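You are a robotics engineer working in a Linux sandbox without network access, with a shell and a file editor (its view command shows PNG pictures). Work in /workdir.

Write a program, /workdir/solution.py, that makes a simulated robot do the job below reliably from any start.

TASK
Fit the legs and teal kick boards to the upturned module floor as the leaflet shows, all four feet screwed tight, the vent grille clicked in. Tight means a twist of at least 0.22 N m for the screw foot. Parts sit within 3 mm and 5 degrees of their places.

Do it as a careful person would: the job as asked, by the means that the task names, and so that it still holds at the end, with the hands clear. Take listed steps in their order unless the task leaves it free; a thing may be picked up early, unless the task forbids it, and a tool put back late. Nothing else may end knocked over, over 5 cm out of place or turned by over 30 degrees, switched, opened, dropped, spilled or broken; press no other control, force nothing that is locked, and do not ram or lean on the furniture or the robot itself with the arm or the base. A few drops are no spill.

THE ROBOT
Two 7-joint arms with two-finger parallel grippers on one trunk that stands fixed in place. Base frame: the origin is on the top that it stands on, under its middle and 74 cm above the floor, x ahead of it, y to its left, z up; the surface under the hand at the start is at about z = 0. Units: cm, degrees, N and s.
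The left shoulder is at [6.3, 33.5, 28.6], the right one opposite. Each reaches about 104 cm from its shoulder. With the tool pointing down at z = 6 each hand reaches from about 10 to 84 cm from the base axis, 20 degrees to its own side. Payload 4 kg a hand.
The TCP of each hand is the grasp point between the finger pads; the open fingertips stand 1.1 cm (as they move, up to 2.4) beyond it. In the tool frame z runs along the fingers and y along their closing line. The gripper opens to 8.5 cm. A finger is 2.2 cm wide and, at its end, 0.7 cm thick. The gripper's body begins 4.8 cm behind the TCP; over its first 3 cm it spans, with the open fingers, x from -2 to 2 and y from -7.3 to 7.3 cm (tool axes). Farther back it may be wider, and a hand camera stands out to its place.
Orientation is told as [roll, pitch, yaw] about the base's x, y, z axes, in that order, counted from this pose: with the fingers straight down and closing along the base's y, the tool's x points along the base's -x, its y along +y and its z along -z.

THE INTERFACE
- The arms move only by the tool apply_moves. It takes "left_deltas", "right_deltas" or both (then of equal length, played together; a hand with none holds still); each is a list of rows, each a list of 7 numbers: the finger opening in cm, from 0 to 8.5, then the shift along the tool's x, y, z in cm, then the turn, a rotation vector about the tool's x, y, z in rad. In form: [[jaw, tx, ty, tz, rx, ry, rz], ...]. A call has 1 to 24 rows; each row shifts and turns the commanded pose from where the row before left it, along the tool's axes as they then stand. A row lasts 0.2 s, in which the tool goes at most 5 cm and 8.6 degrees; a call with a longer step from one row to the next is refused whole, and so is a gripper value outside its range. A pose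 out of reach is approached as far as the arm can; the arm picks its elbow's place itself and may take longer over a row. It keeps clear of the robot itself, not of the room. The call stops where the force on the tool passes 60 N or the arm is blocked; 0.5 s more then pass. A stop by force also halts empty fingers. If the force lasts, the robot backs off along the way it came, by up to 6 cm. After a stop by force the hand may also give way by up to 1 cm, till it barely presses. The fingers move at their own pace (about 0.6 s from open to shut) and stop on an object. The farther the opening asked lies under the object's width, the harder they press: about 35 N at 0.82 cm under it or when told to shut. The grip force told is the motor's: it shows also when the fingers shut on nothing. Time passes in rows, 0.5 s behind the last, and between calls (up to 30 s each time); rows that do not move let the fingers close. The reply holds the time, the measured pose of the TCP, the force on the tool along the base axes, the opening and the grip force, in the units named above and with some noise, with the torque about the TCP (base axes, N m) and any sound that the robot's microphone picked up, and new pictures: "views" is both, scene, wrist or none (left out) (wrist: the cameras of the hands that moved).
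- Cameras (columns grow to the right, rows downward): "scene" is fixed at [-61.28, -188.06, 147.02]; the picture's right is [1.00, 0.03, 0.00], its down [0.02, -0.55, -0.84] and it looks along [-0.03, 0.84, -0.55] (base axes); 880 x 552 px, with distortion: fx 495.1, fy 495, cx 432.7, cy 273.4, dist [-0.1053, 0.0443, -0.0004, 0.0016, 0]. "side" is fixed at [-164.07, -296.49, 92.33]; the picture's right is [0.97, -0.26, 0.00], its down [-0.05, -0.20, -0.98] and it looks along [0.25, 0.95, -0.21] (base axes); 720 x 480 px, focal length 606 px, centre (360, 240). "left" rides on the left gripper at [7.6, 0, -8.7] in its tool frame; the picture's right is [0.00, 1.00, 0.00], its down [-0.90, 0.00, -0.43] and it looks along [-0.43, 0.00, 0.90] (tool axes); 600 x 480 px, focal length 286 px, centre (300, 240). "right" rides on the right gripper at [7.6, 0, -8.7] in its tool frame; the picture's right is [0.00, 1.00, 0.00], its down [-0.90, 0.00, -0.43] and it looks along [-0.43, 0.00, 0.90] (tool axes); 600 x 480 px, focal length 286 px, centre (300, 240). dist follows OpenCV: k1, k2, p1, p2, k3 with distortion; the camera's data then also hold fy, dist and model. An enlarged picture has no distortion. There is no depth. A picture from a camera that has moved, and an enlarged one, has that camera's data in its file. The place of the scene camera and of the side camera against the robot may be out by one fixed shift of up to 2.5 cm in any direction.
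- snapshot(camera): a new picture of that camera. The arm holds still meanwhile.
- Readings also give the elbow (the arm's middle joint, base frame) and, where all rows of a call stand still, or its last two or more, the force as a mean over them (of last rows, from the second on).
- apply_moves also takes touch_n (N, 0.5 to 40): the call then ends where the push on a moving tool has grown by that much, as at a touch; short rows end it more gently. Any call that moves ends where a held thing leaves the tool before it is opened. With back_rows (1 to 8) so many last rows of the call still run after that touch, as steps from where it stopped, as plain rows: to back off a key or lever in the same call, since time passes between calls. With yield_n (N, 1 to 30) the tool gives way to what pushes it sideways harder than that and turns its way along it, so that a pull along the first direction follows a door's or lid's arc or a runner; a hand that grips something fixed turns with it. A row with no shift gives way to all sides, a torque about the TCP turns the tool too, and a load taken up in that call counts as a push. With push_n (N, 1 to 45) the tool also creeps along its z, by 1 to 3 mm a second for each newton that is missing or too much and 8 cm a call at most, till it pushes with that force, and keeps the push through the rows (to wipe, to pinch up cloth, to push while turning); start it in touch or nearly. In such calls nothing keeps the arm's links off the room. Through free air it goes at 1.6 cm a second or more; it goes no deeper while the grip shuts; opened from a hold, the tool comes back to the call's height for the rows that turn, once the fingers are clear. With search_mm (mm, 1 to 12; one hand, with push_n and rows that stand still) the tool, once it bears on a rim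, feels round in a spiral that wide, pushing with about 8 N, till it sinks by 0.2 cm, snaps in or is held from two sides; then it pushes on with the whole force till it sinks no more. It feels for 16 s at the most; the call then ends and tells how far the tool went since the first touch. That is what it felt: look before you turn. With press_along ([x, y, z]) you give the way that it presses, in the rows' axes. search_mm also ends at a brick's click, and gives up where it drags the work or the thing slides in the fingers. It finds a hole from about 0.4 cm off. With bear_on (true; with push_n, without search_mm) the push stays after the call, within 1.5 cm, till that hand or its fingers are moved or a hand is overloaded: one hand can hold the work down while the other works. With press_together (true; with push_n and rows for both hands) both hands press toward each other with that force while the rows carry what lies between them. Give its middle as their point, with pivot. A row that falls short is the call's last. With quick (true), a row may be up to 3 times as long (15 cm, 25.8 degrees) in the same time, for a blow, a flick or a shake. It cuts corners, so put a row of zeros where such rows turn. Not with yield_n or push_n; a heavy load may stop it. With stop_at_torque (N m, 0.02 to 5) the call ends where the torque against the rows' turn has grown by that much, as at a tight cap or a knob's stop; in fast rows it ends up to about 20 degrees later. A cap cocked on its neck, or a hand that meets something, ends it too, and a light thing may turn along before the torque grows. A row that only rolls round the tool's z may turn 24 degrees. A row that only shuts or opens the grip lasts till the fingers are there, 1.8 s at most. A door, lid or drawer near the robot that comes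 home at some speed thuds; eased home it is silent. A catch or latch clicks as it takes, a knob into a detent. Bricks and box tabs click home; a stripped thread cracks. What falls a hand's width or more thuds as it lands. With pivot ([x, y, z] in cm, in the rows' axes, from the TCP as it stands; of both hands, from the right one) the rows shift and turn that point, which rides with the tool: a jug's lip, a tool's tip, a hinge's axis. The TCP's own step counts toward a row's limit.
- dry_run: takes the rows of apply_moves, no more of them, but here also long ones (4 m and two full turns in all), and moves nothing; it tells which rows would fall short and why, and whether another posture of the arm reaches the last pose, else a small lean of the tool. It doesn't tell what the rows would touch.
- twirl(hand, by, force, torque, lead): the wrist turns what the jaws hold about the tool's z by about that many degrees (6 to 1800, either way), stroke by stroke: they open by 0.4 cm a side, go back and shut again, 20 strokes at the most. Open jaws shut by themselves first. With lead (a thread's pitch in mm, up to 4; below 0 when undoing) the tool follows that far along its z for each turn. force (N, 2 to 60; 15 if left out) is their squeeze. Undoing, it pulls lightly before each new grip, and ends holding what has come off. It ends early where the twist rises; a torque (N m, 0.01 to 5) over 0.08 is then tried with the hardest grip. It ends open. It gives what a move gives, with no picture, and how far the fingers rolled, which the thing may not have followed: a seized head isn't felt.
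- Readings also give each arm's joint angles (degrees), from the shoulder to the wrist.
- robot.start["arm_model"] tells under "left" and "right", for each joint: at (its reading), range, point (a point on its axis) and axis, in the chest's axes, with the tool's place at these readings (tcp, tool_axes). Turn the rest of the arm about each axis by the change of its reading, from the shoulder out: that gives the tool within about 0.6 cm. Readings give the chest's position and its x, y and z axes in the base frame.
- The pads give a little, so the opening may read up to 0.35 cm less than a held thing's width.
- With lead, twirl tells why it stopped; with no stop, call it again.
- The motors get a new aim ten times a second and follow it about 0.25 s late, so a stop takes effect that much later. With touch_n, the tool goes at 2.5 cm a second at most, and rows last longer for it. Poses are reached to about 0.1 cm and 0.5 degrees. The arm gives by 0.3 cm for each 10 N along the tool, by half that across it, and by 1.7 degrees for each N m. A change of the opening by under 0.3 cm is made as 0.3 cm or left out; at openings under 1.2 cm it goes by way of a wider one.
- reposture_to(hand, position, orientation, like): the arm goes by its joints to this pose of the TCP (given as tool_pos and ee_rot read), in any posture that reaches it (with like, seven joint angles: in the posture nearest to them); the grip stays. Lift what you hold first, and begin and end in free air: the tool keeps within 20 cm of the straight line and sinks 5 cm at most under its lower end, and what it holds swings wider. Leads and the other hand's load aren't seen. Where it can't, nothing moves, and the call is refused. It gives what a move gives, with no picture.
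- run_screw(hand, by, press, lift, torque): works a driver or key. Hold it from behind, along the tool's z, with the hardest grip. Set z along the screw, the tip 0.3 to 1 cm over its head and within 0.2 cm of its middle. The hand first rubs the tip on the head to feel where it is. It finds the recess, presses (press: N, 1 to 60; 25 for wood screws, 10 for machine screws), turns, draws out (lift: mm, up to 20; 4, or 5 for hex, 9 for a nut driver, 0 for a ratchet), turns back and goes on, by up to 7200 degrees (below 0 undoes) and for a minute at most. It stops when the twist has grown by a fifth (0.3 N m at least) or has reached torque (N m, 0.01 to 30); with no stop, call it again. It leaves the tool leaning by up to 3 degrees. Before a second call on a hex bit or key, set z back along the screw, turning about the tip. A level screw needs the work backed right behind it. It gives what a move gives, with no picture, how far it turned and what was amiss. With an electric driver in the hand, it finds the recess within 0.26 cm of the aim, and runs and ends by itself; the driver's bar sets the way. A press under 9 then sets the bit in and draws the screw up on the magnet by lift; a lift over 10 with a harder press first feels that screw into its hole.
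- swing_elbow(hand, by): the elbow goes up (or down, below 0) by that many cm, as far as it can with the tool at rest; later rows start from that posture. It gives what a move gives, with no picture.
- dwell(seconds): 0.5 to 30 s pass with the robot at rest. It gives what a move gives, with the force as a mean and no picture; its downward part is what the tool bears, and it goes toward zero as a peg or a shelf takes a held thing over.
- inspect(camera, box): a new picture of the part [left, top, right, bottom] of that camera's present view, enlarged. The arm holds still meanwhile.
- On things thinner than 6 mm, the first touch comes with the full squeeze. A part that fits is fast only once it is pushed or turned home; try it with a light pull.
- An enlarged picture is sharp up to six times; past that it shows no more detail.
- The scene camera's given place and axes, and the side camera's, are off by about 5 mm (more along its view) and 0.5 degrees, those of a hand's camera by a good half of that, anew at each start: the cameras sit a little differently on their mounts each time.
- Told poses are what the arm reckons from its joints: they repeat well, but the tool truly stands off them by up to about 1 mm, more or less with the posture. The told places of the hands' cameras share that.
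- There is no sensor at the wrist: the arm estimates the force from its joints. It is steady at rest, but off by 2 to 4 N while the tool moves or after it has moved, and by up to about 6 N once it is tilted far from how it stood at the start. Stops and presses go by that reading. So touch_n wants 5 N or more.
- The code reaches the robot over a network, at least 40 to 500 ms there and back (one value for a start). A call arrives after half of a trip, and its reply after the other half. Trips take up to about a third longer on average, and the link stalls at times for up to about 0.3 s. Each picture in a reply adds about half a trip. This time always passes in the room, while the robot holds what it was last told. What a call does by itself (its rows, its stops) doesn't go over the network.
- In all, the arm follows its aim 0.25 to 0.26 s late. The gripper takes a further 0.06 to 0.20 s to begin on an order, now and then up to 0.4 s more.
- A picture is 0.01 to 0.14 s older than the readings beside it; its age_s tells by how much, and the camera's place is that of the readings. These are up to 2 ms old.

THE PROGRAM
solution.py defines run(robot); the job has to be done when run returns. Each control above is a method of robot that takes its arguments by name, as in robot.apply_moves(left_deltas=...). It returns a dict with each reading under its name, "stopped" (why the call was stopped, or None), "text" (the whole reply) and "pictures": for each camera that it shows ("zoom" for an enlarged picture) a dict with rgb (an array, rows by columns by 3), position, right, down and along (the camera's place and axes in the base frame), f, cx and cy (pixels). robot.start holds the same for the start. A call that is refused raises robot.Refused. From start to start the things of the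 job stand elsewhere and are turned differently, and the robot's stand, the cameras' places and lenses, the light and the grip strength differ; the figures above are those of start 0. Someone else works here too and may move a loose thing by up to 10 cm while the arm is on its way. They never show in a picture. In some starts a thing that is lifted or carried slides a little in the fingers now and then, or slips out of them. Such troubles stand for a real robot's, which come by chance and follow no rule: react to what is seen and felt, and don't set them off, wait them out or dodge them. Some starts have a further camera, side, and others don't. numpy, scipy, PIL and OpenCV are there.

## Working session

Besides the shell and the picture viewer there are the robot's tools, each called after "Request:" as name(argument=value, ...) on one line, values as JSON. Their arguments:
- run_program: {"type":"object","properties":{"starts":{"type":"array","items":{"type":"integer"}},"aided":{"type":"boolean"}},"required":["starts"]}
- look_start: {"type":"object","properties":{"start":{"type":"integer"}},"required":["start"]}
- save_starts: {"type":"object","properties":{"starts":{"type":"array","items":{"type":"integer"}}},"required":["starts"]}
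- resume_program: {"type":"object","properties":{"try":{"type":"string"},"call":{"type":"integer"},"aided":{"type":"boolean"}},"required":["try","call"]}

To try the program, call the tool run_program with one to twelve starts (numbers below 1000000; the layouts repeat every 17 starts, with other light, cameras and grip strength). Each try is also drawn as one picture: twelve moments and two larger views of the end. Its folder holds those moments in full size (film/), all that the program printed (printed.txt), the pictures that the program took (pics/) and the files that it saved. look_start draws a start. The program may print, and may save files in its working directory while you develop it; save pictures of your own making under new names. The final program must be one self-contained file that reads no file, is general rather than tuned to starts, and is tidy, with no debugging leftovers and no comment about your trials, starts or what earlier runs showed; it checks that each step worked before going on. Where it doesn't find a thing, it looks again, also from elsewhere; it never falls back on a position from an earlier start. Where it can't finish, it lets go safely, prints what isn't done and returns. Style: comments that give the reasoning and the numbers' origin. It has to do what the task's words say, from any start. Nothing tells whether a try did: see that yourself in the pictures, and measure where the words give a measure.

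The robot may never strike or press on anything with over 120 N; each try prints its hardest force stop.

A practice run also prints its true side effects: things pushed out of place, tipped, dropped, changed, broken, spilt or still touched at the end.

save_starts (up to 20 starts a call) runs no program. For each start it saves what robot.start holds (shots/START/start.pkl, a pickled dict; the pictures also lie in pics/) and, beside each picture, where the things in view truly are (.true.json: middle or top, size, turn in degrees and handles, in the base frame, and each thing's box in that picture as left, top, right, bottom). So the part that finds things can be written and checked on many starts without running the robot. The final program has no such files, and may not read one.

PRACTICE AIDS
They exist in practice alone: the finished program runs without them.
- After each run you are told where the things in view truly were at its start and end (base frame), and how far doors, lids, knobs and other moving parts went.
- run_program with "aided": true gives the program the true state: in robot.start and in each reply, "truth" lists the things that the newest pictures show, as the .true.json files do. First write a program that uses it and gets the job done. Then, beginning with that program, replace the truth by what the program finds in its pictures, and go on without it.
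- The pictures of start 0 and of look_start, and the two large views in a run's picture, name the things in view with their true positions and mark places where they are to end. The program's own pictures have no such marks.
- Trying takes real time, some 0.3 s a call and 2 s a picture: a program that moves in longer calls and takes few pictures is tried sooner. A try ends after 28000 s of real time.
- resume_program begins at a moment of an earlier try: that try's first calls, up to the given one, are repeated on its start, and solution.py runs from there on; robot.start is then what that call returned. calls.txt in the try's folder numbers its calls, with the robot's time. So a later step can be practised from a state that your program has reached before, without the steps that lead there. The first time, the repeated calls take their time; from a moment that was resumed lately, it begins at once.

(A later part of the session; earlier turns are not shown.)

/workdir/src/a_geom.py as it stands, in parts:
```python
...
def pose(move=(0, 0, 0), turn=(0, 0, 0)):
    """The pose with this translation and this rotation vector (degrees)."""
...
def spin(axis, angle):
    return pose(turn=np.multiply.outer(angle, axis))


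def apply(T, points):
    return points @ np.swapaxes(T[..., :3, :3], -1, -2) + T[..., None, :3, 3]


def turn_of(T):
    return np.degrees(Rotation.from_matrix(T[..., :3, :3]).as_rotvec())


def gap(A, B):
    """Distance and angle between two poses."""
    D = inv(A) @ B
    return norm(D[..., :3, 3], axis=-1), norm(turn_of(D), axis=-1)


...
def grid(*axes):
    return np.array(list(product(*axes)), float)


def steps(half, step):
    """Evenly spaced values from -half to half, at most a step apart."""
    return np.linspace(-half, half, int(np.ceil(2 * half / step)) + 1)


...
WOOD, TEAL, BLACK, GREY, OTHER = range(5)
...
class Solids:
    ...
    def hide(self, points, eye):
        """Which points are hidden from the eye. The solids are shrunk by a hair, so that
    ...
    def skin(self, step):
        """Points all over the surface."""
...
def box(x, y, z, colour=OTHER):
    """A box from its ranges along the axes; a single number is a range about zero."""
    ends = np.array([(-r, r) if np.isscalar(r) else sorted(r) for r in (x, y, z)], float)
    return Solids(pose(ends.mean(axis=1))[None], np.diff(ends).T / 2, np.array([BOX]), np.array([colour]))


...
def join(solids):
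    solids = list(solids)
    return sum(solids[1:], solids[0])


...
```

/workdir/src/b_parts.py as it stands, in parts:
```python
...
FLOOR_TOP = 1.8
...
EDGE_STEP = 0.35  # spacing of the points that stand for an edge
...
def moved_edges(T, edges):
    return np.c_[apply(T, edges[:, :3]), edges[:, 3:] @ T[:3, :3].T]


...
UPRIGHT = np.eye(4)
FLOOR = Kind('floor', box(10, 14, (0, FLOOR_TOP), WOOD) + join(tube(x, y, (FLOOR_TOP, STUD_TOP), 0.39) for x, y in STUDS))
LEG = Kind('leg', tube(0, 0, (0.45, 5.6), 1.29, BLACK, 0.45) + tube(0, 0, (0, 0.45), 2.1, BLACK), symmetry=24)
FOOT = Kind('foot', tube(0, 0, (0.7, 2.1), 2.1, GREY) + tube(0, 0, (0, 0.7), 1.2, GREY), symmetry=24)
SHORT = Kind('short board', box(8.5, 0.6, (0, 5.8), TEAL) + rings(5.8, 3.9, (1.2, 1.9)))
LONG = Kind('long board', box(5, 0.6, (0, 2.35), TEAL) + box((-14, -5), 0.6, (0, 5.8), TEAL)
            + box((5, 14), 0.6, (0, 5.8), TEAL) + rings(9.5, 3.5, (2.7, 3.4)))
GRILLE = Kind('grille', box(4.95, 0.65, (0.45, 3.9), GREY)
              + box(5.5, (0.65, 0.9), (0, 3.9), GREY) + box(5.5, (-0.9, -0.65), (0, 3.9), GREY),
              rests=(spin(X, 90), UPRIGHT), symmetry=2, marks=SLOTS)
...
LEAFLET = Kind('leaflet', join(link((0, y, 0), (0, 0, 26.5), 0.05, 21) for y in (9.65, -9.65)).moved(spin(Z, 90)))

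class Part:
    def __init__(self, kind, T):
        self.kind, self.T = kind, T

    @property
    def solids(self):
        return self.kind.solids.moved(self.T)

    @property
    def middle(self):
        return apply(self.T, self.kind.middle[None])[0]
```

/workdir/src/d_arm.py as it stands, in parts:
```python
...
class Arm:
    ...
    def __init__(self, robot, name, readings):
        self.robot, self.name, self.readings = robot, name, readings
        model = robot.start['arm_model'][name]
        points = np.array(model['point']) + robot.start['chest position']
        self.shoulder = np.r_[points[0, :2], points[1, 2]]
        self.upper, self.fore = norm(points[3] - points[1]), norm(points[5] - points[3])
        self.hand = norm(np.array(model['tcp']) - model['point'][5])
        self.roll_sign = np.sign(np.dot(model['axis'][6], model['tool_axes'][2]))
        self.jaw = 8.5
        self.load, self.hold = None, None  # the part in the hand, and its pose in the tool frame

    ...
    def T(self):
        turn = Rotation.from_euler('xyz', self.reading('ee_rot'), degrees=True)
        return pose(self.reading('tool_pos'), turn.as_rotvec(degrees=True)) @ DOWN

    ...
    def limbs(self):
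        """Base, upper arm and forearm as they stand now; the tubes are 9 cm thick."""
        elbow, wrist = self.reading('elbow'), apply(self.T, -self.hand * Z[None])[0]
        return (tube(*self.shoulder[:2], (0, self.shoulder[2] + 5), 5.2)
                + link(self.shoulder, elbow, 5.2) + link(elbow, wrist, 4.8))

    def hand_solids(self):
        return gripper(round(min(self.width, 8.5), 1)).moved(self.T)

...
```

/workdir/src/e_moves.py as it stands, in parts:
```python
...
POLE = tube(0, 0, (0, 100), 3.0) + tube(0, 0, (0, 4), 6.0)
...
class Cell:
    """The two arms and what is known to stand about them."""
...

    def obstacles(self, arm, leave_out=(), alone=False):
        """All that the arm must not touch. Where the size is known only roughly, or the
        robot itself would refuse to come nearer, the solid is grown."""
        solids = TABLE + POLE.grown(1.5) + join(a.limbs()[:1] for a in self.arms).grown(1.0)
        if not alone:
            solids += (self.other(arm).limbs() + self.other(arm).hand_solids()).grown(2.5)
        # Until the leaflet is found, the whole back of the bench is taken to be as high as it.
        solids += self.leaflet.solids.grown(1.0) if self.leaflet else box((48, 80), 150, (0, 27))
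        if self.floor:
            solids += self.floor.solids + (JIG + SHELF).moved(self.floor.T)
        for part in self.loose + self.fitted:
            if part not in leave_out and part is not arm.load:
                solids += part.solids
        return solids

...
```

```bash
cd /workdir && cat > src/c_view.py <<'EOF'


# ---------------------------------------------------------------------------- pictures

CAMERA = np.array([7.65, 0, -8.65])  # in the tool frame, as told


class View:
    """One picture from a hand's camera, with the robot as it stood."""

    def __init__(self, arm, picture, robot_solids):
        self.arm, self.robot_solids = arm, robot_solids
        u, _, vt = np.linalg.svd(np.array([picture['right'], picture['down'], picture['along']]).T)
        # The place comes from the tool's reading, so that what is seen and what is
        # commanded share one frame.
        self.told = pose(apply(arm.T, CAMERA[None])[0])
        self.told[:3, :3] = u @ vt
        self.f, self.centre = picture['f'], np.array([picture['cx'], picture['cy']]) - 0.5
        self.image = cv2.GaussianBlur(np.asarray(picture['rgb'], np.float32), (0, 0), 0.8)
        self.size = np.array(self.image.shape[1::-1])

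    @property
    def camera(self):
        return self.told @ self.arm.mount

    @property
    def eye(self):
        return self.camera[:3, 3]

    def pixels(self, points):
        q = apply(inv(self.camera), points)
        return q[..., :2] / np.maximum(q[..., 2:], 0.05) * self.f + self.centre

    def cast(self, pixels, height):
        """Where the rays through these pixels meet a level plane."""
        rays = np.c_[(pixels - self.centre) / self.f, np.ones(len(pixels))] @ self.camera[:3, :3].T
        return self.eye + rays * (height - self.eye[2]) / np.minimum(rays[:, 2:], -1e-3)

    def shows(self, pixels, border=4):
        return ((pixels > border) & (pixels < self.size - 1 - border)).all(axis=-1)

    def mask(self, solids, widen=0):
        """The pixels that these solids cover. Rings are left open."""
        mask = np.zeros(self.size[::-1], np.uint8)
        for corners, bore in zip(solids.corners(), solids.bore):
            depth = apply(inv(self.camera), corners)[:, 2]
            front, back = corners[depth > 1], corners[depth <= 1]
            if len(front) == 0:
                continue
            share = ((depth[depth > 1, None] - 1) / (depth[depth > 1, None] - depth[None, depth <= 1]))[..., None]
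            cut = (front[:, None] + share * (back[None] - front[:, None])).reshape(-1, 3)
            outline = np.round(16 * self.pixels(np.vstack([front, cut]))).astype(np.int32)
            if bore > 1 and len(back) == 0:
                width = max(1, int(0.8 * self.f / depth.mean()))
                cv2.polylines(mask, [(outline[:16] + outline[16:]) // 2], True, 1, width, shift=4)
            else:
                cv2.fillConvexPoly(mask, cv2.convexHull(outline), 1, shift=4)
        return widened(mask, widen)


def widened(mask, by):
    """The mask grown by so many pixels, or shrunk if below zero."""
    kernel = cv2.getStructuringElement(cv2.MORPH_ELLIPSE, (2 * abs(by) + 1,) * 2)
    return (cv2.dilate if by > 0 else cv2.erode)(mask.astype(np.uint8), kernel) > 0
EOF
sed -i "s/        self.jaw = 8.5$/        self.jaw = 8.5\n        self.mount = np.eye(4)  # how the camera really sits, against its told place/" src/d_arm.py
cat > dev/load.py <<'EOF'
import pickle,types,glob,sys,time,os
exec(''.join(open(f).read() for f in sorted(glob.glob('/workdir/src/*.py'))))
np.set_printoptions(precision=2,suppress=True,linewidth=170)
RUNS=sorted(glob.glob('/workdir/runs/*/survey.pkl'))
def true_part(o):
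    n=o['name'];c=np.array(o['centre'],float);R=spin(Z,o['yaw'])
    if n.endswith('leg'): return Part(LEG,pose(c-2.8*Z))
    if n.endswith('foot'): return Part(FOOT,pose(c-1.1*Z))
    if n.startswith('short'): return Part(SHORT,pose(c)@R@pose((0,-2.5,-2.9)))
    if n.startswith('long'): return Part(LONG,pose(c)@R@pose((0,-2.3,-2.9)))
    if n.endswith('grille'): return Part(GRILLE,pose(c)@R@spin(X,o['tilt'])@pose((0,0,-1.95)))
    if n.endswith('floor'): return Part(FLOOR,pose(c*[1,1,0])@R@spin(Z,90))
    if n.endswith('leaflet'): return Part(LEAFLET,pose(c*[1,1,0])@R@spin(Z,90))
def load(f):
    d=pickle.load(open(f,'rb'));c=Cell(types.SimpleNamespace(start=d['start']));V=[]
    for v in d['views']:
        c.left.readings.update(v['readings']);a=getattr(c,v['hand'])
        w=View(a,v['pic'],join(b.limbs()+b.hand_solids() for b in c.arms)+POLE);w.tag=v['tag'];V.append(w)
    return c,V,[true_part(o) for o in d['truth']]
def sheet(ims,cols,sc=1,out='pics/m.png'):
    ims=[cv2.resize(np.clip(i,0,255).astype(np.uint8)[...,::-1],None,fx=sc,fy=sc,interpolation=cv2.INTER_AREA if sc<1 else cv2.INTER_CUBIC) for i in ims]
    while len(ims)%cols: ims.append(ims[0]*0)
    cv2.imwrite(out,np.vstack([np.hstack(ims[i:i+cols]) for i in range(0,len(ims),cols)]))
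EOF
cat > dev/s1.py <<'EOF'
exec(open('dev/load.py').read())
ims=[]
for f in RUNS:
    c,V,P=load(f)
    for hand in('right','left'):
        acc={}
        for v in V:
            if v.arm.name!=hand: continue
            rob=v.mask(v.robot_solids,4);M=[v.mask(p.solids[p.solids.colour==p.kind.colour]) for p in P]
            tot=np.sum([widened(m,3) for m in M],0)
            tab=v.mask(box((0,70),(P[[p.kind for p in P].index(FLOOR)].T[1,3]-55,P[[p.kind for p in P].index(FLOOR)].T[1,3]+55),(-.1,0)))&~rob&(tot==0)
            ref=np.median(v.image[tab],0);r,g,b=v.image.transpose(2,0,1);L=v.image.mean(2)/ref.mean()
            F=np.dstack([L,np.log((r+6)/(b+6)),np.log((r+6)/(g+6))])
            acc.setdefault('table',[]).append(F[tab])
            acc.setdefault('fing',[]).append(F[v.mask(v.robot_solids[3:15] if hand=='left' else v.robot_solids[24:36],-6)])
            for p,m in zip(P,M):
                if p.kind is not LEAFLET: acc.setdefault(p.kind.name.split()[-1],[]).append(F[widened(m,-3)&~rob&(tot==1)])
        s=f.split('/')[-2][9:]+hand[0]
        for k in('table','fing','leg','foot','grille','board'):
            a=np.vstack(acc.get(k,[np.zeros((0,3))]))
            if len(a)>50:
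                q=np.percentile(a,[5,50,95],axis=0)
                if k=='board': s+=' B rg %.2f %.2f'%(q[1,2],q[2,2])
                elif k=='fing': s+=' | f %.2f %.2f'%(q[1,0],q[1,1])
                else: s+=' |%s L %.2f %.2f %.2f w %.2f %.2f %.2f'%(k[0],*q[:,0],*q[:,1])
        print(s.replace(' 0.',' .').replace('-0.','-.'))
    ims+=[V[3].image,V[-1].image]
sheet(ims,7,.38)
EOF
python dev/s1.py
```

```text
1r |t L .73 1.00 1.28 w .46 .54 .61 | f .37 .16 |l L .20 .53 1.01 w -.00 .09 .38 |f L .69 1.36 1.67 w .00 .04 .18 |g L .48 1.29 2.75 w .01 .09 .34 B rg -.47 -.23
1l |t L .67 1.00 1.42 w .41 .51 .57 | f .45 .08 |l L .25 .48 .66 w -.06 .02 .15 |f L .75 1.46 1.67 w -.03 .01 .10 |g L .89 1.08 1.46 w .05 .09 .16 B rg -.49 -.24
15r |t L .72 1.00 1.18 w .51 .57 .62 | f .29 .22 |l L .21 .46 .79 w .07 .11 .28 |f L .81 1.47 1.61 w .05 .07 .09 |g L .61 1.48 2.07 w .07 .09 .47 B rg -.42 -.01
15l |t L .68 1.00 1.28 w .37 .46 .52 | f .41 .04 |l L .31 .47 .74 w -.09 -.02 .10 |f L .75 1.42 1.69 w -.07 -.03 -.00 |g L .85 1.37 2.09 w -.01 .08 .36 B rg -.54 -.22
102r |t L .67 1.00 1.24 w .50 .57 .63 | f .46 .27 |l L .20 .51 1.13 w .09 .15 .40 |f L .70 1.43 1.78 w .07 .08 .21 |g L .64 1.55 2.37 w .08 .11 .22 B rg -.44 .14
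102l |t L .59 1.00 1.45 w .42 .51 .56 | f .57 .15 |l L .31 .59 .84 w .02 .07 .23 |f L 1.04 1.38 1.72 w .00 .02 .07 |g L .87 1.51 2.20 w .01 .04 .11 B rg -.52 -.32
104r |t L .65 1.00 1.32 w .48 .57 .65 | f .36 .17 |l L .18 .51 .85 w .01 .10 .37 |f L .76 1.38 1.78 w .02 .06 .16 |g L .50 1.47 2.12 w .05 .10 .28 B rg -.45 -.31
104l |t L .63 1.00 1.56 w .42 .53 .61 | f .56 .11 |l L .32 .55 .78 w -.03 .02 .25 |f L .87 1.39 1.75 w -.01 .04 .19 |g L .79 1.25 1.89 w .02 .05 .09 B rg -.49 -.01
105r |t L .76 1.00 1.17 w .47 .54 .59 | f .31 .19 |l L .19 .45 .82 w .04 .08 .33 |f L .66 1.39 1.63 w .02 .03 .12 |g L .57 1.60 2.28 w .04 .06 .11 B rg -.48 -.01
105l |t L .63 1.00 1.26 w .50 .57 .63 | f .44 .17 |l L .21 .46 .70 w .09 .12 .34 |f L .98 1.49 1.69 w .06 .07 .14 B rg -.51 -.24
107r |t L .68 1.00 1.25 w .57 .65 .72 | f .47 .31 |l L .25 .57 .77 w .15 .19 .45 |f L .72 1.42 1.87 w .13 .15 .24 |g L .46 1.37 2.04 w .13 .17 .63 B rg -.44 -.24
107l |t L .56 1.00 1.31 w .48 .57 .65 | f .58 .20 |l L .35 .58 .82 w .06 .10 .26 |f L 1.07 1.44 1.96 w .05 .07 .14 |g L .51 1.55 2.25 w .05 .08 .50 B rg -.52 -.28
108r |t L .78 1.00 1.18 w .47 .55 .60 | f .30 .21 |l L .21 .48 .87 w .04 .10 .40 |f L 1.00 1.47 1.63 w .03 .05 .19 |g L .61 1.55 1.96 w .00 .05 .14 B rg -.43 -.36
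108l |t L .65 1.00 1.23 w .51 .60 .67 | f .44 .19 |l L .25 .45 .70 w .08 .15 .44 |f L .88 1.41 1.58 w .06 .11 .18 |g L .63 1.51 1.89 w .08 .12 .19 B rg -.45 -.23
109r |t L .72 1.00 1.17 w .39 .46 .51 | f .28 .19 |l L .17 .39 .77 w -.02 .08 .34 |f L .48 1.40 1.60 w -.03 -.02 .33 |g L .47 1.21 1.94 w -.00 .00 .16 B rg -.48 -.38
109l |t L .74 1.00 1.20 w .38 .45 .50 | f .33 .12 |l L .27 .36 .54 w -.02 .08 .26 |f L .73 1.50 1.60 w -.05 -.04 .06 |g L .59 1.62 2.03 w -.02 -.01 .03 B rg -.47 -.23
110r |t L .80 1.00 1.20 w .35 .41 .46 | f .28 .10 |l L .19 .41 .84 w -.07 -.02 .18 |f L .75 1.36 1.61 w -.08 -.07 .01 |g L .54 1.40 2.07 w -.08 -.03 .20 B rg -.51 -.42
110l |t L .67 1.00 1.29 w .35 .43 .48 | f .34 .06 |l L .22 .40 .68 w -.05 .00 .22 |f L .65 1.35 1.49 w -.06 -.06 .03 |g L .76 1.42 2.01 w -.04 -.03 .03 B rg -.49 -.21
111r |t L .75 1.00 1.19 w .46 .53 .58 | f .29 .19 |l L .20 .49 .87 w .04 .07 .31 |f L .89 1.42 1.66 w .02 .03 .12 |g L .43 1.34 2.69 w .03 .07 .41 B rg -.47 -.36
111l |t L .68 1.00 1.29 w .40 .48 .54 | f .46 .09 |l L .30 .48 .66 w -.02 .01 .26 |f L .84 1.43 1.60 w -.03 -.01 .04 |g L .42 .80 1.36 w .01 .11 .34 B rg -.51 -.08
112r |t L .76 1.00 1.17 w .46 .52 .57 | f .28 .19 |l L .17 .42 .81 w .03 .07 .31 |f L .83 1.39 1.72 w .01 .02 .10 |g L .45 1.48 2.29 w .03 .05 .12 B rg -.49 -.44
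112l |t L .63 1.00 1.28 w .43 .51 .57 | f .43 .12 |l L .18 .41 .60 w -.00 .05 .31 |f L .86 1.42 1.59 w .00 .02 .14 |g L .67 1.15 1.90 w .03 .05 .13 B rg -.52 -.22
113r |t L .75 1.00 1.36 w .54 .61 .67 | f .22 .36 |l L .18 .46 .83 w .12 .22 .52 |f L .60 1.33 1.77 w .09 .10 .29 |g L .75 1.77 2.28 w .07 .11 .48 B rg -.40 -.21
113l |t L .60 1.00 1.42 w .48 .55 .63 | f .25 .26 |l L .33 .52 .72 w .06 .15 .37 |f L .94 1.61 2.02 w .05 .06 .17 |g L .82 .96 1.52 w .17 .37 .47 B rg -.44 -.11
114r |t L .69 1.00 1.30 w .54 .62 .68 | f .43 .29 |l L .22 .49 .94 w .13 .20 .55 |f L .63 1.58 2.04 w .11 .12 .39 |g L .64 1.78 2.55 w .12 .15 .32 B rg -.49 -.40
114l |t L .63 1.00 1.41 w .39 .47 .53 | f .67 .10 |l L .35 .64 .90 w -.02 .02 .13 |f L 1.25 1.56 1.87 w -.03 -.02 .02 B rg -.60 -.36
115r |t L .78 1.00 1.21 w .38 .44 .48 | f .34 .11 |l L .17 .40 .82 w -.05 .01 .29 |f L .59 1.41 1.69 w -.06 -.05 .07 |g L .47 1.47 2.72 w -.03 -.02 .14 B rg -.50 -.43
115l |t L .70 1.00 1.29 w .36 .43 .48 | f .41 .05 |l L .28 .46 .74 w -.06 -.01 .11 |f L .83 1.50 1.69 w -.07 -.06 .00 |g L .90 1.46 1.92 w -.04 -.02 .10 B rg -.52 -.25
```

View /workdir/pics/m.png

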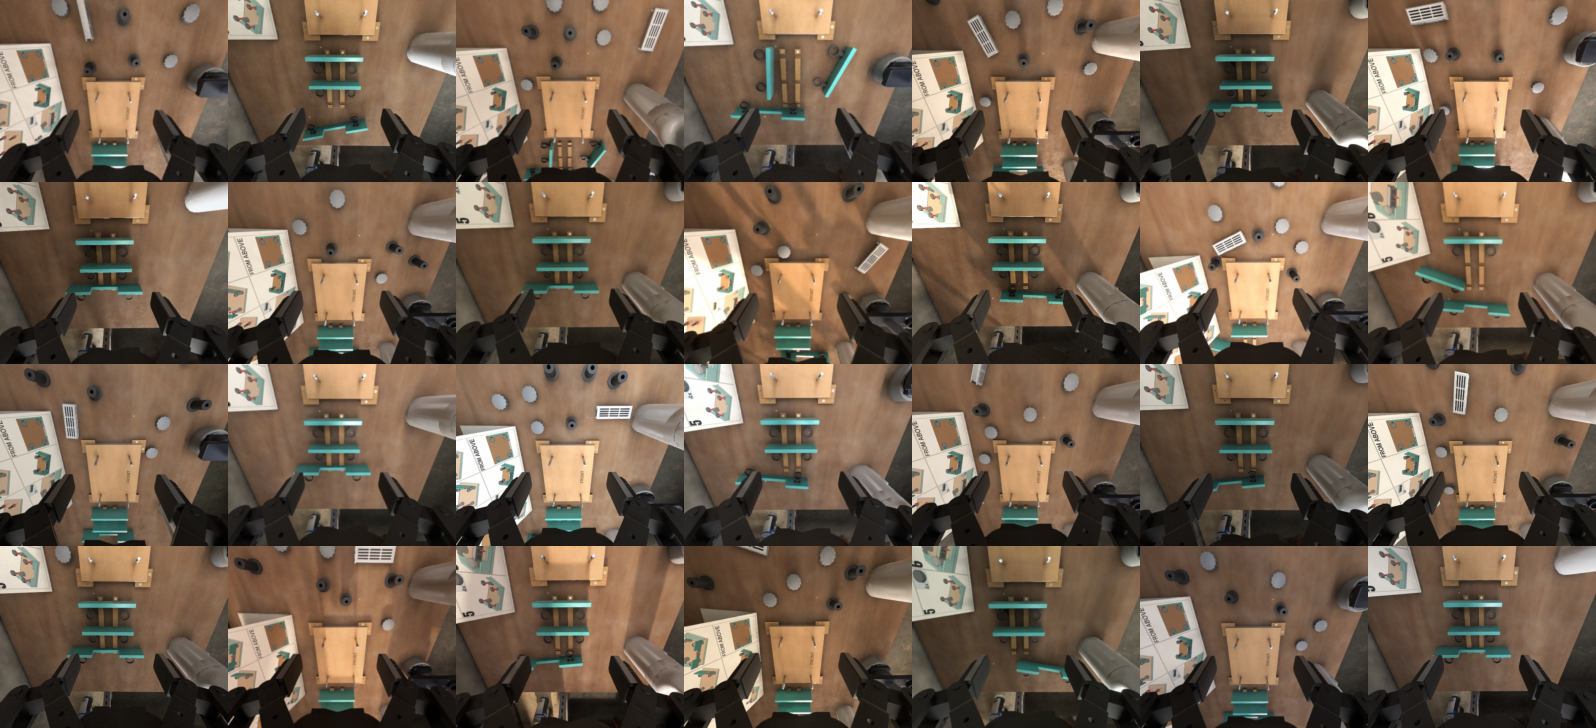

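```bash
cd /workdir && python - <<'EOF'
s=open('src/c_view.py').read()
s=s.replace("""        self.size = np.array(self.image.shape[1::-1])
""","""        self.size = np.array(self.image.shape[1::-1])
        self.free = ~self.mask(robot_solids, 4)
        # Ratios of colours hardly change with light and shade. In log(red / blue) the bench
        # lies about 0.5 above all that is black, grey or white, whatever the colour cast,
        # and in log(green / red) teal lies about 0.45 above them.
        red, green, blue = np.moveaxis(np.log(self.image + 6), 2, 0)
        if arm.warmth is None:
            arm.warmth = np.percentile((red - blue)[self.free & (red - blue > 0.28)], 40)
        self.thing = np.clip((arm.warmth - 0.12 - (red - blue)) / 0.16, 0, 1)
        self.teal = np.clip((green - red - 0.1) / 0.15, 0, 1)
        self.plain = self.thing * (1 - self.teal)
""")
s=s.replace("""    def mask(self""","""    def field(self, colour):
        return self.teal if colour == TEAL else self.plain

    def mask(self""")
s=s.replace("""def widened(""","""def lookup(field, pixels):
    x, y = np.moveaxis(np.rint(pixels).astype(int), -1, 0)
    return field[np.clip(y, 0, field.shape[0] - 1), np.clip(x, 0, field.shape[1] - 1)]


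def widened(""")
s+='''

# ----------------------------------------------------------------------- fitting edges

TRIALS = np.vstack([np.zeros(6), np.random.default_rng(0).uniform(-1, 1, (2500, 6))])


class Edges:
    """The edges of a part that one view should show, and the contrast found across them."""

    def __init__(self, part, view, screens):
        edges = moved_edges(part.T, part.kind.edges(apply(inv(part.T), view.eye[None])[0]))
        pixels = view.pixels(edges[:, :3])
        keep = view.shows(pixels) & lookup(view.free, pixels)
        edges, pixels = edges[keep], pixels[keep]
        keep = ~join([part.solids, *screens]).hide(edges[:, :3], view.eye)
        self.view, self.points, self.pixels = view, edges[keep, :3], pixels[keep]
        along = view.pixels(self.points + EDGE_STEP * edges[keep, 3:]) - self.pixels
        length = norm(along, axis=1) + 1e-9
        self.along = along / length[:, None]
        self.across = self.along[:, ::-1] * [-1, 1]
        self.weight = np.minimum(length / 5, 1)  # points closer than 5 px tell the same
        # How many pixels an edge shifts across itself for each cm that its point moves.
        depth = apply(inv(view.camera), self.points)[:, 2:]
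        slope = np.c_[self.across * view.f, -(self.across * (self.pixels - view.centre)).sum(axis=1)] / depth
        self.slope = slope @ view.camera[:3, :3].T

    def shifts(self, frame):
        """Pixels per cm along, and per degree about, the axes of this frame."""
        R = frame[:3, :3]
        return np.c_[self.slope @ R, np.radians(np.cross(self.points - frame[:3, 3], self.slope)) @ R]

    def contrast(self, offsets):
        """The change of colour per pixel at these evenly spaced offsets across each edge."""
        at = self.pixels[:, None] + offsets[:, None] * self.across[:, None]
        colours = [sum(cv2.remap(self.view.image, np.float32(at + (side * self.across + t * self.along)[:, None]), None,
                                 cv2.INTER_LINEAR, borderMode=cv2.BORDER_REPLICATE) for t in (-1.5, 0, 1.5)) / 3
                   for side in (-0.5, 0.5)]
        return norm(colours[1] - colours[0], axis=2)

    def nearest(self, reach):
        """The offset of the best edge within reach, and how far to trust it (0 to 1)."""
        offsets = steps(reach + 0.5, 0.5)
        c = self.contrast(offsets)
        peaks = c[:, 1:-1] * (c[:, 1:-1] >= c[:, 2:]) * (c[:, 1:-1] > c[:, :-2])
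        j = (peaks * np.exp(-(offsets[1:-1] / reach) ** 2)).argmax(axis=1)
        before, top, after = (c[np.arange(len(c)), j + k] for k in range(3))
        between = 0.5 * (before - after) / np.minimum(before - 2 * top + after, -1e-6)
        # Grain and noise give up to 2 grey levels per pixel.
        return (offsets[j + 1] + np.clip(between, -1, 1) * (offsets[1] - offsets[0]),
                np.clip((peaks.max(axis=1) > 0) * (top - 2) / 8, 0, 1))


def seen_edges(parts, views, screens):
    found = (Edges(part, view, [*screens, *(p.solids for p in parts if p is not part)])
             for part in parts for view in views)
    return [edges for edges in found if len(edges.points) > 3]


def fit(parts, views, play, axes=UPRIGHT, screens=(), calibrate=False):
    """Moves the parts, as one rigid body, to where their edges lie on those in the views.
    play tells how far they may be off: cm along and degrees about the given axes. With
    calibrate, the cameras' mounts are fitted too. Returns the share of edges that match."""
    play = np.maximum(np.array(play, float), 0.004)
    frame = pose(np.mean([part.middle for part in parts], axis=0))
    frame[:3, :3] = axes[:3, :3]
    arms = list({view.arm.name: view.arm for view in views}.values()) if calibrate else []

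    def move(twist):
        D = frame @ pose(twist[:3], twist[3:6]) @ inv(frame)
        for part in parts:
            part.T = D @ part.T
        for k, arm in enumerate(arms, 1):
            arm.mount = arm.mount @ pose(*twist[6 * k:6 * k + 6].reshape(2, 3))

    # First try many poses, in a shrinking range: following the nearest edge would lock on
    # to a parallel one.
    total, span = np.zeros(6 + 6 * len(arms)), play
    for _ in range(0 if calibrate else 3):
        score, widest = np.zeros(len(TRIALS)), 0
        for edges in seen_edges(parts, views, screens):
            shifts = edges.shifts(frame) @ (TRIALS * span).T
            reach = int(min(np.abs(shifts).max(), 80)) + 2
            c = edges.contrast(np.arange(-reach, reach + 1.0))
            c = cv2.GaussianBlur(c / (c + 8), (0, 1), max(0.7, reach / 14))
            index = np.clip(np.rint(shifts).astype(int) + reach, 0, 2 * reach)
            score += edges.weight @ np.take_along_axis(c, index, axis=1)
            widest = max(widest, reach)
        twist = span * TRIALS[(score * (1 - 0.03 * (TRIALS ** 2).mean(axis=1))).argmax()]
        move(np.r_[twist, total[6:] * 0])
        total[:6] += twist
        span = span / 3
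        if widest < 12:
            break

    # Then least squares, with outliers weighted down. The mounts are off by about 3 mm and 0.3 degrees.
    spread = np.r_[play / 2, [0.3] * 6 * len(arms)]
    match = 0.0
    for reach in (7, 5, 3, 2, 2) if calibrate else (3, 2, 2):
        found = seen_edges(parts, views, screens)
        if not found:
            return 0.0
        J = np.vstack([np.hstack([e.shifts(frame)] + [-e.shifts(e.view.camera) * (e.view.arm is arm) for arm in arms])
                       for e in found])
        offsets, trust = np.hstack([e.nearest(reach) for e in found])
        weight = np.hstack([e.weight for e in found])
        twist = np.zeros(len(total))
        for _ in range(5):
            w = weight * trust / (1 + ((offsets - J @ twist) / (0.3 * reach)) ** 2)
            twist = np.linalg.solve(J.T * w @ J + np.diag(spread ** -2), J.T @ (w * offsets) - total / spread ** 2)
        move(twist)
        total += twist
        match = np.average((np.abs(offsets - J @ twist) < 1) * (trust > 0.15), weights=weight)
    return match


# ---------------------------------------------------------------------- finding things

def best_cover(poses, points, signs, views, fields):
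    """The pose at which the points fall best on the views' fields, and its score. Points with
    a negative sign should miss them. Views count as far as they show the points."""
    total, count = np.zeros(len(poses)), np.full(len(poses), len(points) / 4)
    moved = apply(poses, points)
    for view, field in zip(views, fields):
        pixels = view.pixels(moved)
        valid = view.shows(pixels) & lookup(view.free, pixels)
        total += (lookup(field, pixels) * valid) @ signs
        count += valid.sum(axis=1)
    return poses[(total / count).argmax()], (total / count).max()


def level_poses(x, y, yaw):
    trials = grid(x, y, [0], [0], [0], yaw)
    return pose(trials[:, :3], trials[:, 3:])


def find_floor(views):
    """The floor is a smooth panel with a sharp outline, lying about square before the robot."""
    outline = FLOOR.fixed_edges[np.isclose(FLOOR.fixed_edges[:, 2], FLOOR_TOP), :3][::5]
    fields = []
    for view in views:
        slope = norm(np.dstack(np.gradient(view.image, axis=(0, 1))), axis=2)
        fields.append(cv2.GaussianBlur(slope / (slope + 6), (0, 0), 2.5))
    T, _ = best_cover(level_poses(32 + steps(10, 0.7), steps(40, 0.7), steps(6, 3)),
                      np.vstack([outline, outline * [0.82, 0.87, 1]]), np.repeat([1, -1], len(outline)), views, fields)
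    floor = Part(FLOOR, T)
    # One view at a time, since the cameras are not calibrated yet.
    if max(fit([Part(FLOOR, T)], [view], (1, 1, 0.4, 1, 1, 3)) * (share_seen(floor, view) > 0.6) for view in views) > 0.5:
        return floor


def find_leaflet(floor, views):
    """The leaflet's white margin, against the wood before and beside it."""
    def border(inset):
        rise = np.linspace(0.08, 0.6, 10)
        low = [(-9.65 + 0.34 * inset if inset > 0 else -9.65 + inset, y, max(0, inset)) for y in steps(20, 2)]
        return np.array(low + [(-9.65 * (1 - t), side * (21 - inset), 26.5 * t) for t in rise for side in (-1, 1)])
    T, score = best_cover(level_poses(60 + steps(10, 0.7), floor.T[1, 3] + steps(20, 0.7), steps(12, 2)),
                          np.vstack([border(0.7), border(-0.7)]), np.repeat([1, -1], len(border(1))), views,
                          [cv2.GaussianBlur(view.plain, (0, 0), 3) for view in views])
    if score > 0.2:
        return Part(LEAFLET, T)


def share_seen(part, view, screens=()):
    points = apply(part.T, part.kind.skin[::5])
    pixels = view.pixels(points)
    seen = view.shows(pixels) & lookup(view.free, pixels)
    return (seen & ~join(screens).hide(points, view.eye) if screens else seen).mean()


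def backing(part, view, screens):
    """How well the part's silhouette is filled by its colour and not overrun by it: about 0.9
    where it is there, 0 where not, None where this view can't tell."""
    if share_seen(part, view, screens) < 0.6:
        return None
    own, others = part.solids, view.mask(join(screens), 3) if screens else False
    body = view.mask(own[own.colour == part.kind.colour])
    px = max(1, round(0.12 * view.f / norm(part.middle - view.eye)))  # 1.2 mm, in pixels
    inside = widened(body, -px) & view.free
    around = widened(body, 5 * px) & ~view.mask(own, 2 * px) & view.free & np.logical_not(others)
    field = view.field(part.kind.colour)
    filled = field if part.kind.colour != TEAL else np.maximum(field, view.mask(own[own.colour != TEAL]) * view.thing)
    return filled[inside].mean() - (field[around].mean() if around.any() else 0)
'''
open('src/c_view.py','w').write(s)
s=open('src/d_arm.py').read()
s=s.replace("        self.load, self.hold","        self.warmth = None  # of the bench's colour, as this camera sees it\n        self.load, self.hold")
open('src/d_arm.py','w').write(s)
EOF
cat > dev/s2.py <<'EOF'
exec(open('dev/load.py').read())
for f in RUNS:
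    t=time.time();c,V,P=load(f);t1=time.time()
    tf=[p for p in P if p.kind is FLOOR][0];tl=[p for p in P if p.kind is LEAFLET][0]
    fl=find_floor(V[:2]);t2=time.time()
    if fl is None: print(f,'NO FLOOR');fl=Part(FLOOR,tf.T)
    e0=fl.T[:2,3]-tf.T[:2,3]
    W=[v for v in V if v.tag in('low','high')]
    fit([fl],[v for v in V if v.tag=='low'],(1,1,0,0,0,3))
    m=fit([fl],W,(1,1,0,0,0,1),calibrate=True);t3=time.time()
    lf=find_leaflet(fl,W);t4=time.time()
    print(f.split('/')[-2],'e0',e0,'e',fl.T[:2,3]-tf.T[:2,3],'%.2f m %.2f'%(turn_of(fl.T)[2],m),*[np.r_[a.mount[:3,3],turn_of(a.mount)] for a in c.arms],'leaf',lf and np.r_[lf.T[:2,3]-tl.T[:2,3],turn_of(inv(tl.T)@lf.T)[2]].round(1),np.diff([t,t1,t2,t3,t4]).round(1))
EOF
python dev/s2.py
```

```text
017_start1 e0 [-0.16 -0.04] e [-0.06  0.03] -0.01 m 0.88 [-0.14  0.07 -0.17 -0.12 -0.12 -0.29] [-0.17 -0.09 -0.39  0.06 -0.19 -0.04] leaf [0.  0.2 0. ] [0.3 0.8 0.7 2.8]
017_start15 e0 [-0.16  0.3 ] e [-0.09 -0.02] -0.02 m 0.89 [-0.09  0.11 -0.09 -0.09  0.3   0.03] [ 0.05  0.02  0.    0.02  0.12 -0.04] leaf [ 0.  -0.2  0. ] [0.3 0.6 0.6 2.8]
018_start102 e0 [-0.16 -0.22] e [0.03 0.01] 0.04 m 0.86 [-0.07  0.03  0.03  0.05  0.48 -0.14] [ 0.39 -0.15  0.19 -0.23 -0.09 -0.17] leaf [ 0.5 -0.2  0. ] [0.2 0.8 0.7 2.7]
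018_start104 e0 [-0.16 -0.3 ] e [-0.03  0.03] -0.10 m 0.86 [-0.03  0.05 -0.34  0.54  0.21  0.64] [-0.22 -0.07 -0.26 -0.11  0.02  0.08] leaf [ 0.  -0.1  0. ] [0.2 0.7 0.6 2.7]
018_start105 e0 [ 0.53 -0.22] e [ 0.1  -0.01] -0.12 m 0.85 [-0.26  0.24 -0.25  0.15  0.03  0.09] [ 0.04  0.13  0.15  0.25  0.32 -0.1 ] leaf [ 0.4 -0.5 -1. ] [0.2 0.8 0.7 2.3]
018_start107 e0 [-0.16  0.48] e [-0.04 -0.01] -0.07 m 0.91 [-0.2   0.04 -0.47 -0.28  0.27 -0.06] [-0.04 -0.15  0.47 -0.17 -0.01 -0.22] leaf [-0.1  0.1 -1. ] [0.1 0.6 0.4 2.2]
018_start108 e0 [-0.16 -0.22] e [0.05 0.07] 0.06 m 0.85 [-0.07 -0.24 -0.18 -0.37  0.36  0.04] [-0.17  0.33 -0.14  0.03 -0.02  0.17] leaf [0.3 0.5 0. ] [0.1 0.6 0.5 2.2]
018_start109 e0 [-0.16 -0.04] e [-0.04 -0.07] -0.06 m 0.92 [ 0.04  0.14 -0.33  0.09  0.13  0.06] [-0.02 -0.04  0.63 -0.21 -0.28 -0.03] leaf [ 0.  -0.2  0. ] [0.1 0.5 0.5 2.1]
018_start110 e0 [ 0.53 -0.09] e [-0.06 -0.01] -0.05 m 0.91 [-0.26  0.23  0.05  0.05  0.02  0.21] [ 0.    0.23 -0.14  0.31  0.4   0.14] leaf [ 0.1 -0.4  0. ] [0.1 0.6 0.4 2.5]
018_start111 e0 [-0.16 -0.22] e [-0.11  0.05] 0.12 m 0.84 [ 0.19 -0.01  0.25 -0.2   0.22  0.04] [-0.1   0.26 -0.46  0.07  0.05 -0.18] leaf [ 0.  -0.1  0. ] [0.2 0.6 0.5 2.3]
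018_start112 e0 [-0.16 -0.22] e [-0.02  0.02] -0.03 m 0.91 [-0.36  0.15 -0.45  0.11 -0.04 -0.09] [-0.03  0.24 -0.33  0.4  -0.09  0.13] leaf [ 0.  -0.1  0. ] [0.2 0.7 0.7 2.7]
018_start113 e0 [ 0.53 -0.22] e [0.   0.09] 0.03 m 0.91 [ 0.12  0.1   0.27  0.26 -0.3   0.35] [ 0.18  0.17 -0.27  0.05  0.25  0.13] leaf [ 0.2 -0.1  0. ] [0.2 0.7 0.5 2.4]
018_start114 e0 [-0.16 -0.91] e [-0.02  0.01] -0.03 m 0.86 [-0.05  0.18 -0.14  0.41 -0.22  0.05] [-0.19  0.28  0.32 -0.16 -0.12  0.33] leaf [ 0.3 -0.   1. ] [0.2 0.8 0.8 3.1]
018_start115 e0 [-0.16 -0.3 ] e [ 0.01 -0.  ] -0.11 m 0.86 [-0.05  0.04 -0.04 -0.31  0.15  0.29] [-0.07 -0.06  0.21 -0.06 -0.13  0.28] leaf [ 0.5 -0.2  0. ] [0.2 0.6 0.8 3.1]
```

```bash
cd /workdir && cat >> src/c_view.py <<'EOF'


def brightness(part, view):
    """The part's brightness against that of the wood about it."""
    body = view.mask(part.solids) & view.free
    grey = view.image.mean(axis=2)
    wood = widened(body, 14) & (view.thing < 0.2)
    return np.median(grey[body]) / np.median(grey[wood]) if body.any() and wood.any() else 0.8


def identify(kinds, spot, height, views, screens):
    """The part of one of these kinds that best explains what the views show near this spot
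    of a top at this height, or None."""
    best, top = None, 0.62
    for kind in kinds:
        points = kind.skin[::len(kind.skin) // 50]
        for rest in kind.rests:
            turns = [0] if len(kind.symmetry) > 2 and abs(rest[2, 2]) > 0.99 else np.arange(0, 360, 10)
            centred = pose(height * Z - apply(rest, kind.middle[None])[0] * [1, 1, 0]) @ rest
            reach = 3 if kind.colour == TEAL else 1.8
            near = sorted((v for v in views if share_seen(Part(kind, pose(spot) @ centred), v, screens) > 0.5),
                          key=lambda v: norm(v.eye - spot))[:5]
            if not near:
                continue
            fields = [cv2.GaussianBlur(v.thing if kind.colour == TEAL else v.plain, (0, 0), 2) for v in near]
            T, _ = best_cover(level_poses(spot[0] + steps(reach, 0.6), spot[1] + steps(reach, 0.6), turns) @ centred,
                              points, np.ones(len(points)), near, fields)
            part = Part(kind, T)
            # A board in the rack stands 0.5 cm above the bench.
            match = fit([part], near, (1, 1, 0.6 * (kind.colour == TEAL), 0, 0, 8 * (len(turns) > 1)), screens=screens)
            backed = [b for b in (backing(part, v, screens) for v in near) if b is not None]
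            if not backed:
                continue
            # Legs show about half the wood's brightness, feet nearly one and a half times it.
            light = np.median([brightness(part, v) for v in near])
            score = 0.65 * np.median(backed) + 0.35 * match - 0.3 * (light > 1 if kind is LEG else light < 0.65)
            DEBUG and DEBUG(part, np.median(backed), match, light, score)
            if score > top:
                best, top = part, score
    return best


def blobs(view, known):
    """What the view shows besides wood and the known solids: for each patch of a part's
    size, whether it is teal, and the pixel at its middle."""
    unknown = view.free & ~view.mask(known, 4)
    for teal, field in ((True, view.teal), (False, view.plain)):
        patches = cv2.morphologyEx(np.uint8((field > 0.5) & unknown), cv2.MORPH_OPEN, np.ones((5, 5)))
        _, _, stats, middles = cv2.connectedComponentsWithStats(patches)
        for area, middle in zip(stats[1:, cv2.CC_STAT_AREA], middles[1:]):
            q = apply(inv(view.camera), view.cast(middle[None], 2))[0]
            if 6 < area * (q[2] / view.f) ** 2 * q[2] / norm(q) < (220 if teal else 90):
                yield teal, middle
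DEBUG = None
EOF
python - <<'EOF'
s=open('/workdir/src/e_moves.py').read()
s=s.replace("""    def obstacles(self""","""    def screens(self, *leave_out):
        \"\"\"The solids of all known things but these.\"\"\"
        parts = [self.floor, self.leaflet, *self.loose, *self.fitted, self.left.load, self.right.load]
        return [part.solids for part in parts if part and part not in leave_out]

    def missing(self):
        known = [part.kind for part in (*self.loose, *self.fitted, self.left.load, self.right.load) if part]
        return [kind for kind, count in KIT.items() if known.count(kind) < count]

    def discover(self, views):
        \"\"\"Adds the parts that the views show and that are not known yet.\"\"\"
        tried = []
        for view in views:
            for teal, pixel in blobs(view, join(self.screens())):
                kinds = [kind for kind in self.missing() if (kind.colour == TEAL) == teal]
                spot = view.cast(pixel[None], 3 if teal else 2)[0] * [1, 1, 0]
                x, y, _ = apply(inv(self.floor.T), spot[None])[0]
                if kinds and -38 < x < 42 and abs(y) < 63 and all(norm(spot - other) > 1 for other in tried):
                    tried.append(spot)
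                    part = identify(kinds, spot, FLOOR_TOP * (abs(x) < 10 and abs(y) < 14), views, self.screens())
                    if part:
                        self.loose.append(part)

    def obstacles(self""")
open('/workdir/src/e_moves.py','w').write(s)
s=open('/workdir/src/b_parts.py').read()
s=s.replace("""

class Part:""","""KIT = {LEG: 4, SHORT: 2, LONG: 1, FOOT: 4, GRILLE: 1}  # in the leaflet's order


class Part:""")
open('/workdir/src/b_parts.py','w').write(s)
EOF
cat > dev/s3.py <<'EOF'
exec(open('dev/load.py').read())
for f in RUNS:
    if len(sys.argv)>1 and not any(f.endswith('start%s/survey.pkl'%a) for a in sys.argv[1:]): continue
    c,V,P=load(f);tf=[p for p in P if p.kind is FLOOR][0];c.floor=fl=Part(FLOOR,tf.T);c.leaflet=[p for p in P if p.kind is LEAFLET][0]
    W=[v for v in V if v.tag in('low','high','first')]
    m=fit([fl],W,(1,1,0,0,0,1),calibrate=True);t=time.time();log=[]
    DEBUG=lambda p,*a:log.append((p,a))
    c.discover(W);out=''
    for p in c.loose:
        q=min(P,key=lambda q:norm(q.middle-p.middle));a=[a for r,a in log if r is p][0]
        ang=min(gap(p.T@S,q.T)[1] for S in p.kind.symmetry)
        out+=' %s%s %.0f/%.0f/%.0f'%(p.kind.name[:2],'' if q.kind is p.kind else '!!',100*norm(q.middle-p.middle),ang*10,a[-1]*100)
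    rej=sorted([(round(a[-1],2),p.kind.name[:2]) for p,a in log if p not in c.loose])[::-1][:4]
    print(f.split('/')[-2][9:],'%.0fs'%(time.time()-t),len(log),'MISSING',[k.name for k in c.missing()],out,[(float(a),b) for a,b in rej])
    if len(sys.argv)>1:
        for p,a in log: print(p.kind.name,p.middle,turn_of(p.T).round(),np.array(a),p in c.loose)
EOF
python dev/s3.py
```

```text
1 9s 32 MISSING []  fo 16/0/94 le 13/0/92 fo 14/0/95 gr 11/5/86 le 6/0/94 le 10/0/91 fo 13/0/93 le 8/0/91 sh 11/1/92 fo 17/0/95 sh 20/1/92 lo 322/4/64 [(0.42, 'gr'), (0.42, 'fo'), (0.41, 'lo'), (0.36, 'gr')]
15 6s 27 MISSING []  sh 15/1800/81 sh 9/6/94 gr 10/4/89 le 11/0/91 le 9/0/93 fo 11/0/91 le 14/0/90 fo 11/0/93 lo 11/6/93 le 7/0/93 fo 10/0/93 fo 10/0/91 [(0.81, 'fo'), (0.75, 'gr'), (0.43, 'fo'), (0.35, 'fo')]
102 7s 35 MISSING []  le 16/0/87 le 16/0/91 fo 1/0/95 fo 6/0/94 gr 15/1797/96 le 13/0/88 le 7/0/94 fo 6/0/94 lo 13/0/95 sh 15/0/96 sh 18/0/90 fo 9/0/91 [(0.63, 'gr'), (0.55, 'fo'), (0.45, 'le'), (0.44, 'sh')]
104 6s 26 MISSING []  le 9/0/92 gr 13/1797/95 le 3/0/90 fo 6/0/94 le 11/0/92 fo 2/0/90 fo 12/0/88 le 3/0/89 fo 11/0/93 sh 11/2/93 sh 16/0/94 lo 15/1/94 [(0.54, 'fo'), (0.53, 'gr'), (0.44, 'fo'), (0.38, 'lo')]
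105 4s 27 MISSING []  gr 1/1799/96 le 3/0/93 fo 15/0/96 fo 7/0/95 fo 9/0/94 le 17/0/87 le 6/0/92 le 3/0/89 fo 11/0/90 lo 21/1/92 sh 18/2/92 sh 18/1/91 [(0.51, 'gr'), (0.46, 'sh'), (0.46, 'fo'), (0.44, 'le')]
107 10s 37 MISSING []  le 6/0/92 fo 9/0/95 le 7/0/87 le 5/0/91 le 7/0/92 fo 1/0/91 gr 9/5/92 fo 8/0/94 sh 12/1/96 sh 5/0/95 fo 6/0/92 lo 11/3/95 [(0.5, 'gr'), (0.44, 'fo'), (0.41, 'lo'), (0.41, 'fo')]
108 11s 40 MISSING []  le 16/0/92 fo 14/0/94 fo 11/0/94 fo 12/0/93 le 9/0/92 gr 8/3/90 fo 16/0/92 le 14/0/80 sh 13/1/94 sh 16/1/86 le 17/0/82 lo 306/3/65 [(0.44, 'lo'), (0.38, 'fo'), (0.37, 'fo'), (0.36, 'le')]
109 9s 30 MISSING []  le 12/0/87 fo 12/0/94 fo 6/0/92 le 10/0/85 gr 5/1/97 fo 13/0/93 fo 10/0/89 sh 6/1/87 le 14/0/92 le 17/0/83 sh 10/1/91 lo 8/1/92 [(0.59, 'gr'), (0.44, 'fo'), (0.39, 'lo'), (0.37, 'gr')]
110 11s 37 MISSING []  fo 9/0/95 le 9/0/98 le 6/0/97 le 13/0/91 fo 6/0/96 fo 6/0/96 gr 16/1793/93 le 11/0/94 fo 5/0/93 lo 9/1797/84 sh 10/1/88 sh 8/1/94 [(0.55, 'gr'), (0.48, 'sh'), (0.48, 'fo'), (0.47, 'fo')]
111 8s 33 MISSING []  le 2/0/93 le 8/0/95 gr 7/3/86 fo 7/0/95 le 3/0/93 fo 12/0/95 fo 13/0/90 le 8/0/88 sh 24/0/94 sh 18/0/95 fo 8/0/89 lo 27/1/94 [(0.62, 'gr'), (0.43, 'fo'), (0.41, 'lo'), (0.39, 'fo')]
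112 9s 33 MISSING []  fo 12/0/96 le 1/0/93 le 3/0/92 gr 5/1797/97 fo 9/0/95 le 5/0/93 le 12/0/88 fo 1/0/93 lo 10/1/94 sh 7/2/95 sh 8/1/95 fo 2/0/95 [(0.56, 'sh'), (0.48, 'fo'), (0.46, 'gr'), (0.42, 'le')]
113 10s 31 MISSING []  fo 19/0/94 fo 16/0/96 fo 16/0/93 gr 9/1/95 le 20/0/90 le 11/0/87 le 13/0/88 le 11/0/91 fo 13/0/92 sh 17/1/95 sh 13/0/92 lo 16/2/88 [(0.6, 'gr'), (0.42, 'fo'), (0.41, 'lo'), (0.35, 'gr')]
114 8s 28 MISSING []  le 6/0/94 fo 4/0/97 gr 5/1798/95 fo 7/0/95 le 4/0/86 le 7/0/89 fo 4/0/95 fo 3/0/91 le 11/0/91 sh 19/1/94 sh 7/1/93 lo 18/1/96 [(0.78, 'fo'), (0.62, 'gr'), (0.46, 'fo'), (0.41, 'lo')]
115 7s 24 MISSING []  gr 6/3/94 le 7/0/88 fo 8/0/94 fo 7/0/94 le 8/0/92 le 2/0/91 fo 4/0/89 fo 10/0/92 le 4/0/89 sh 7/1/93 sh 11/1/94 lo 11/0/93 [(0.5, 'gr'), (0.5, 'fo'), (0.47, 'fo'), (0.43, 'lo')]
```

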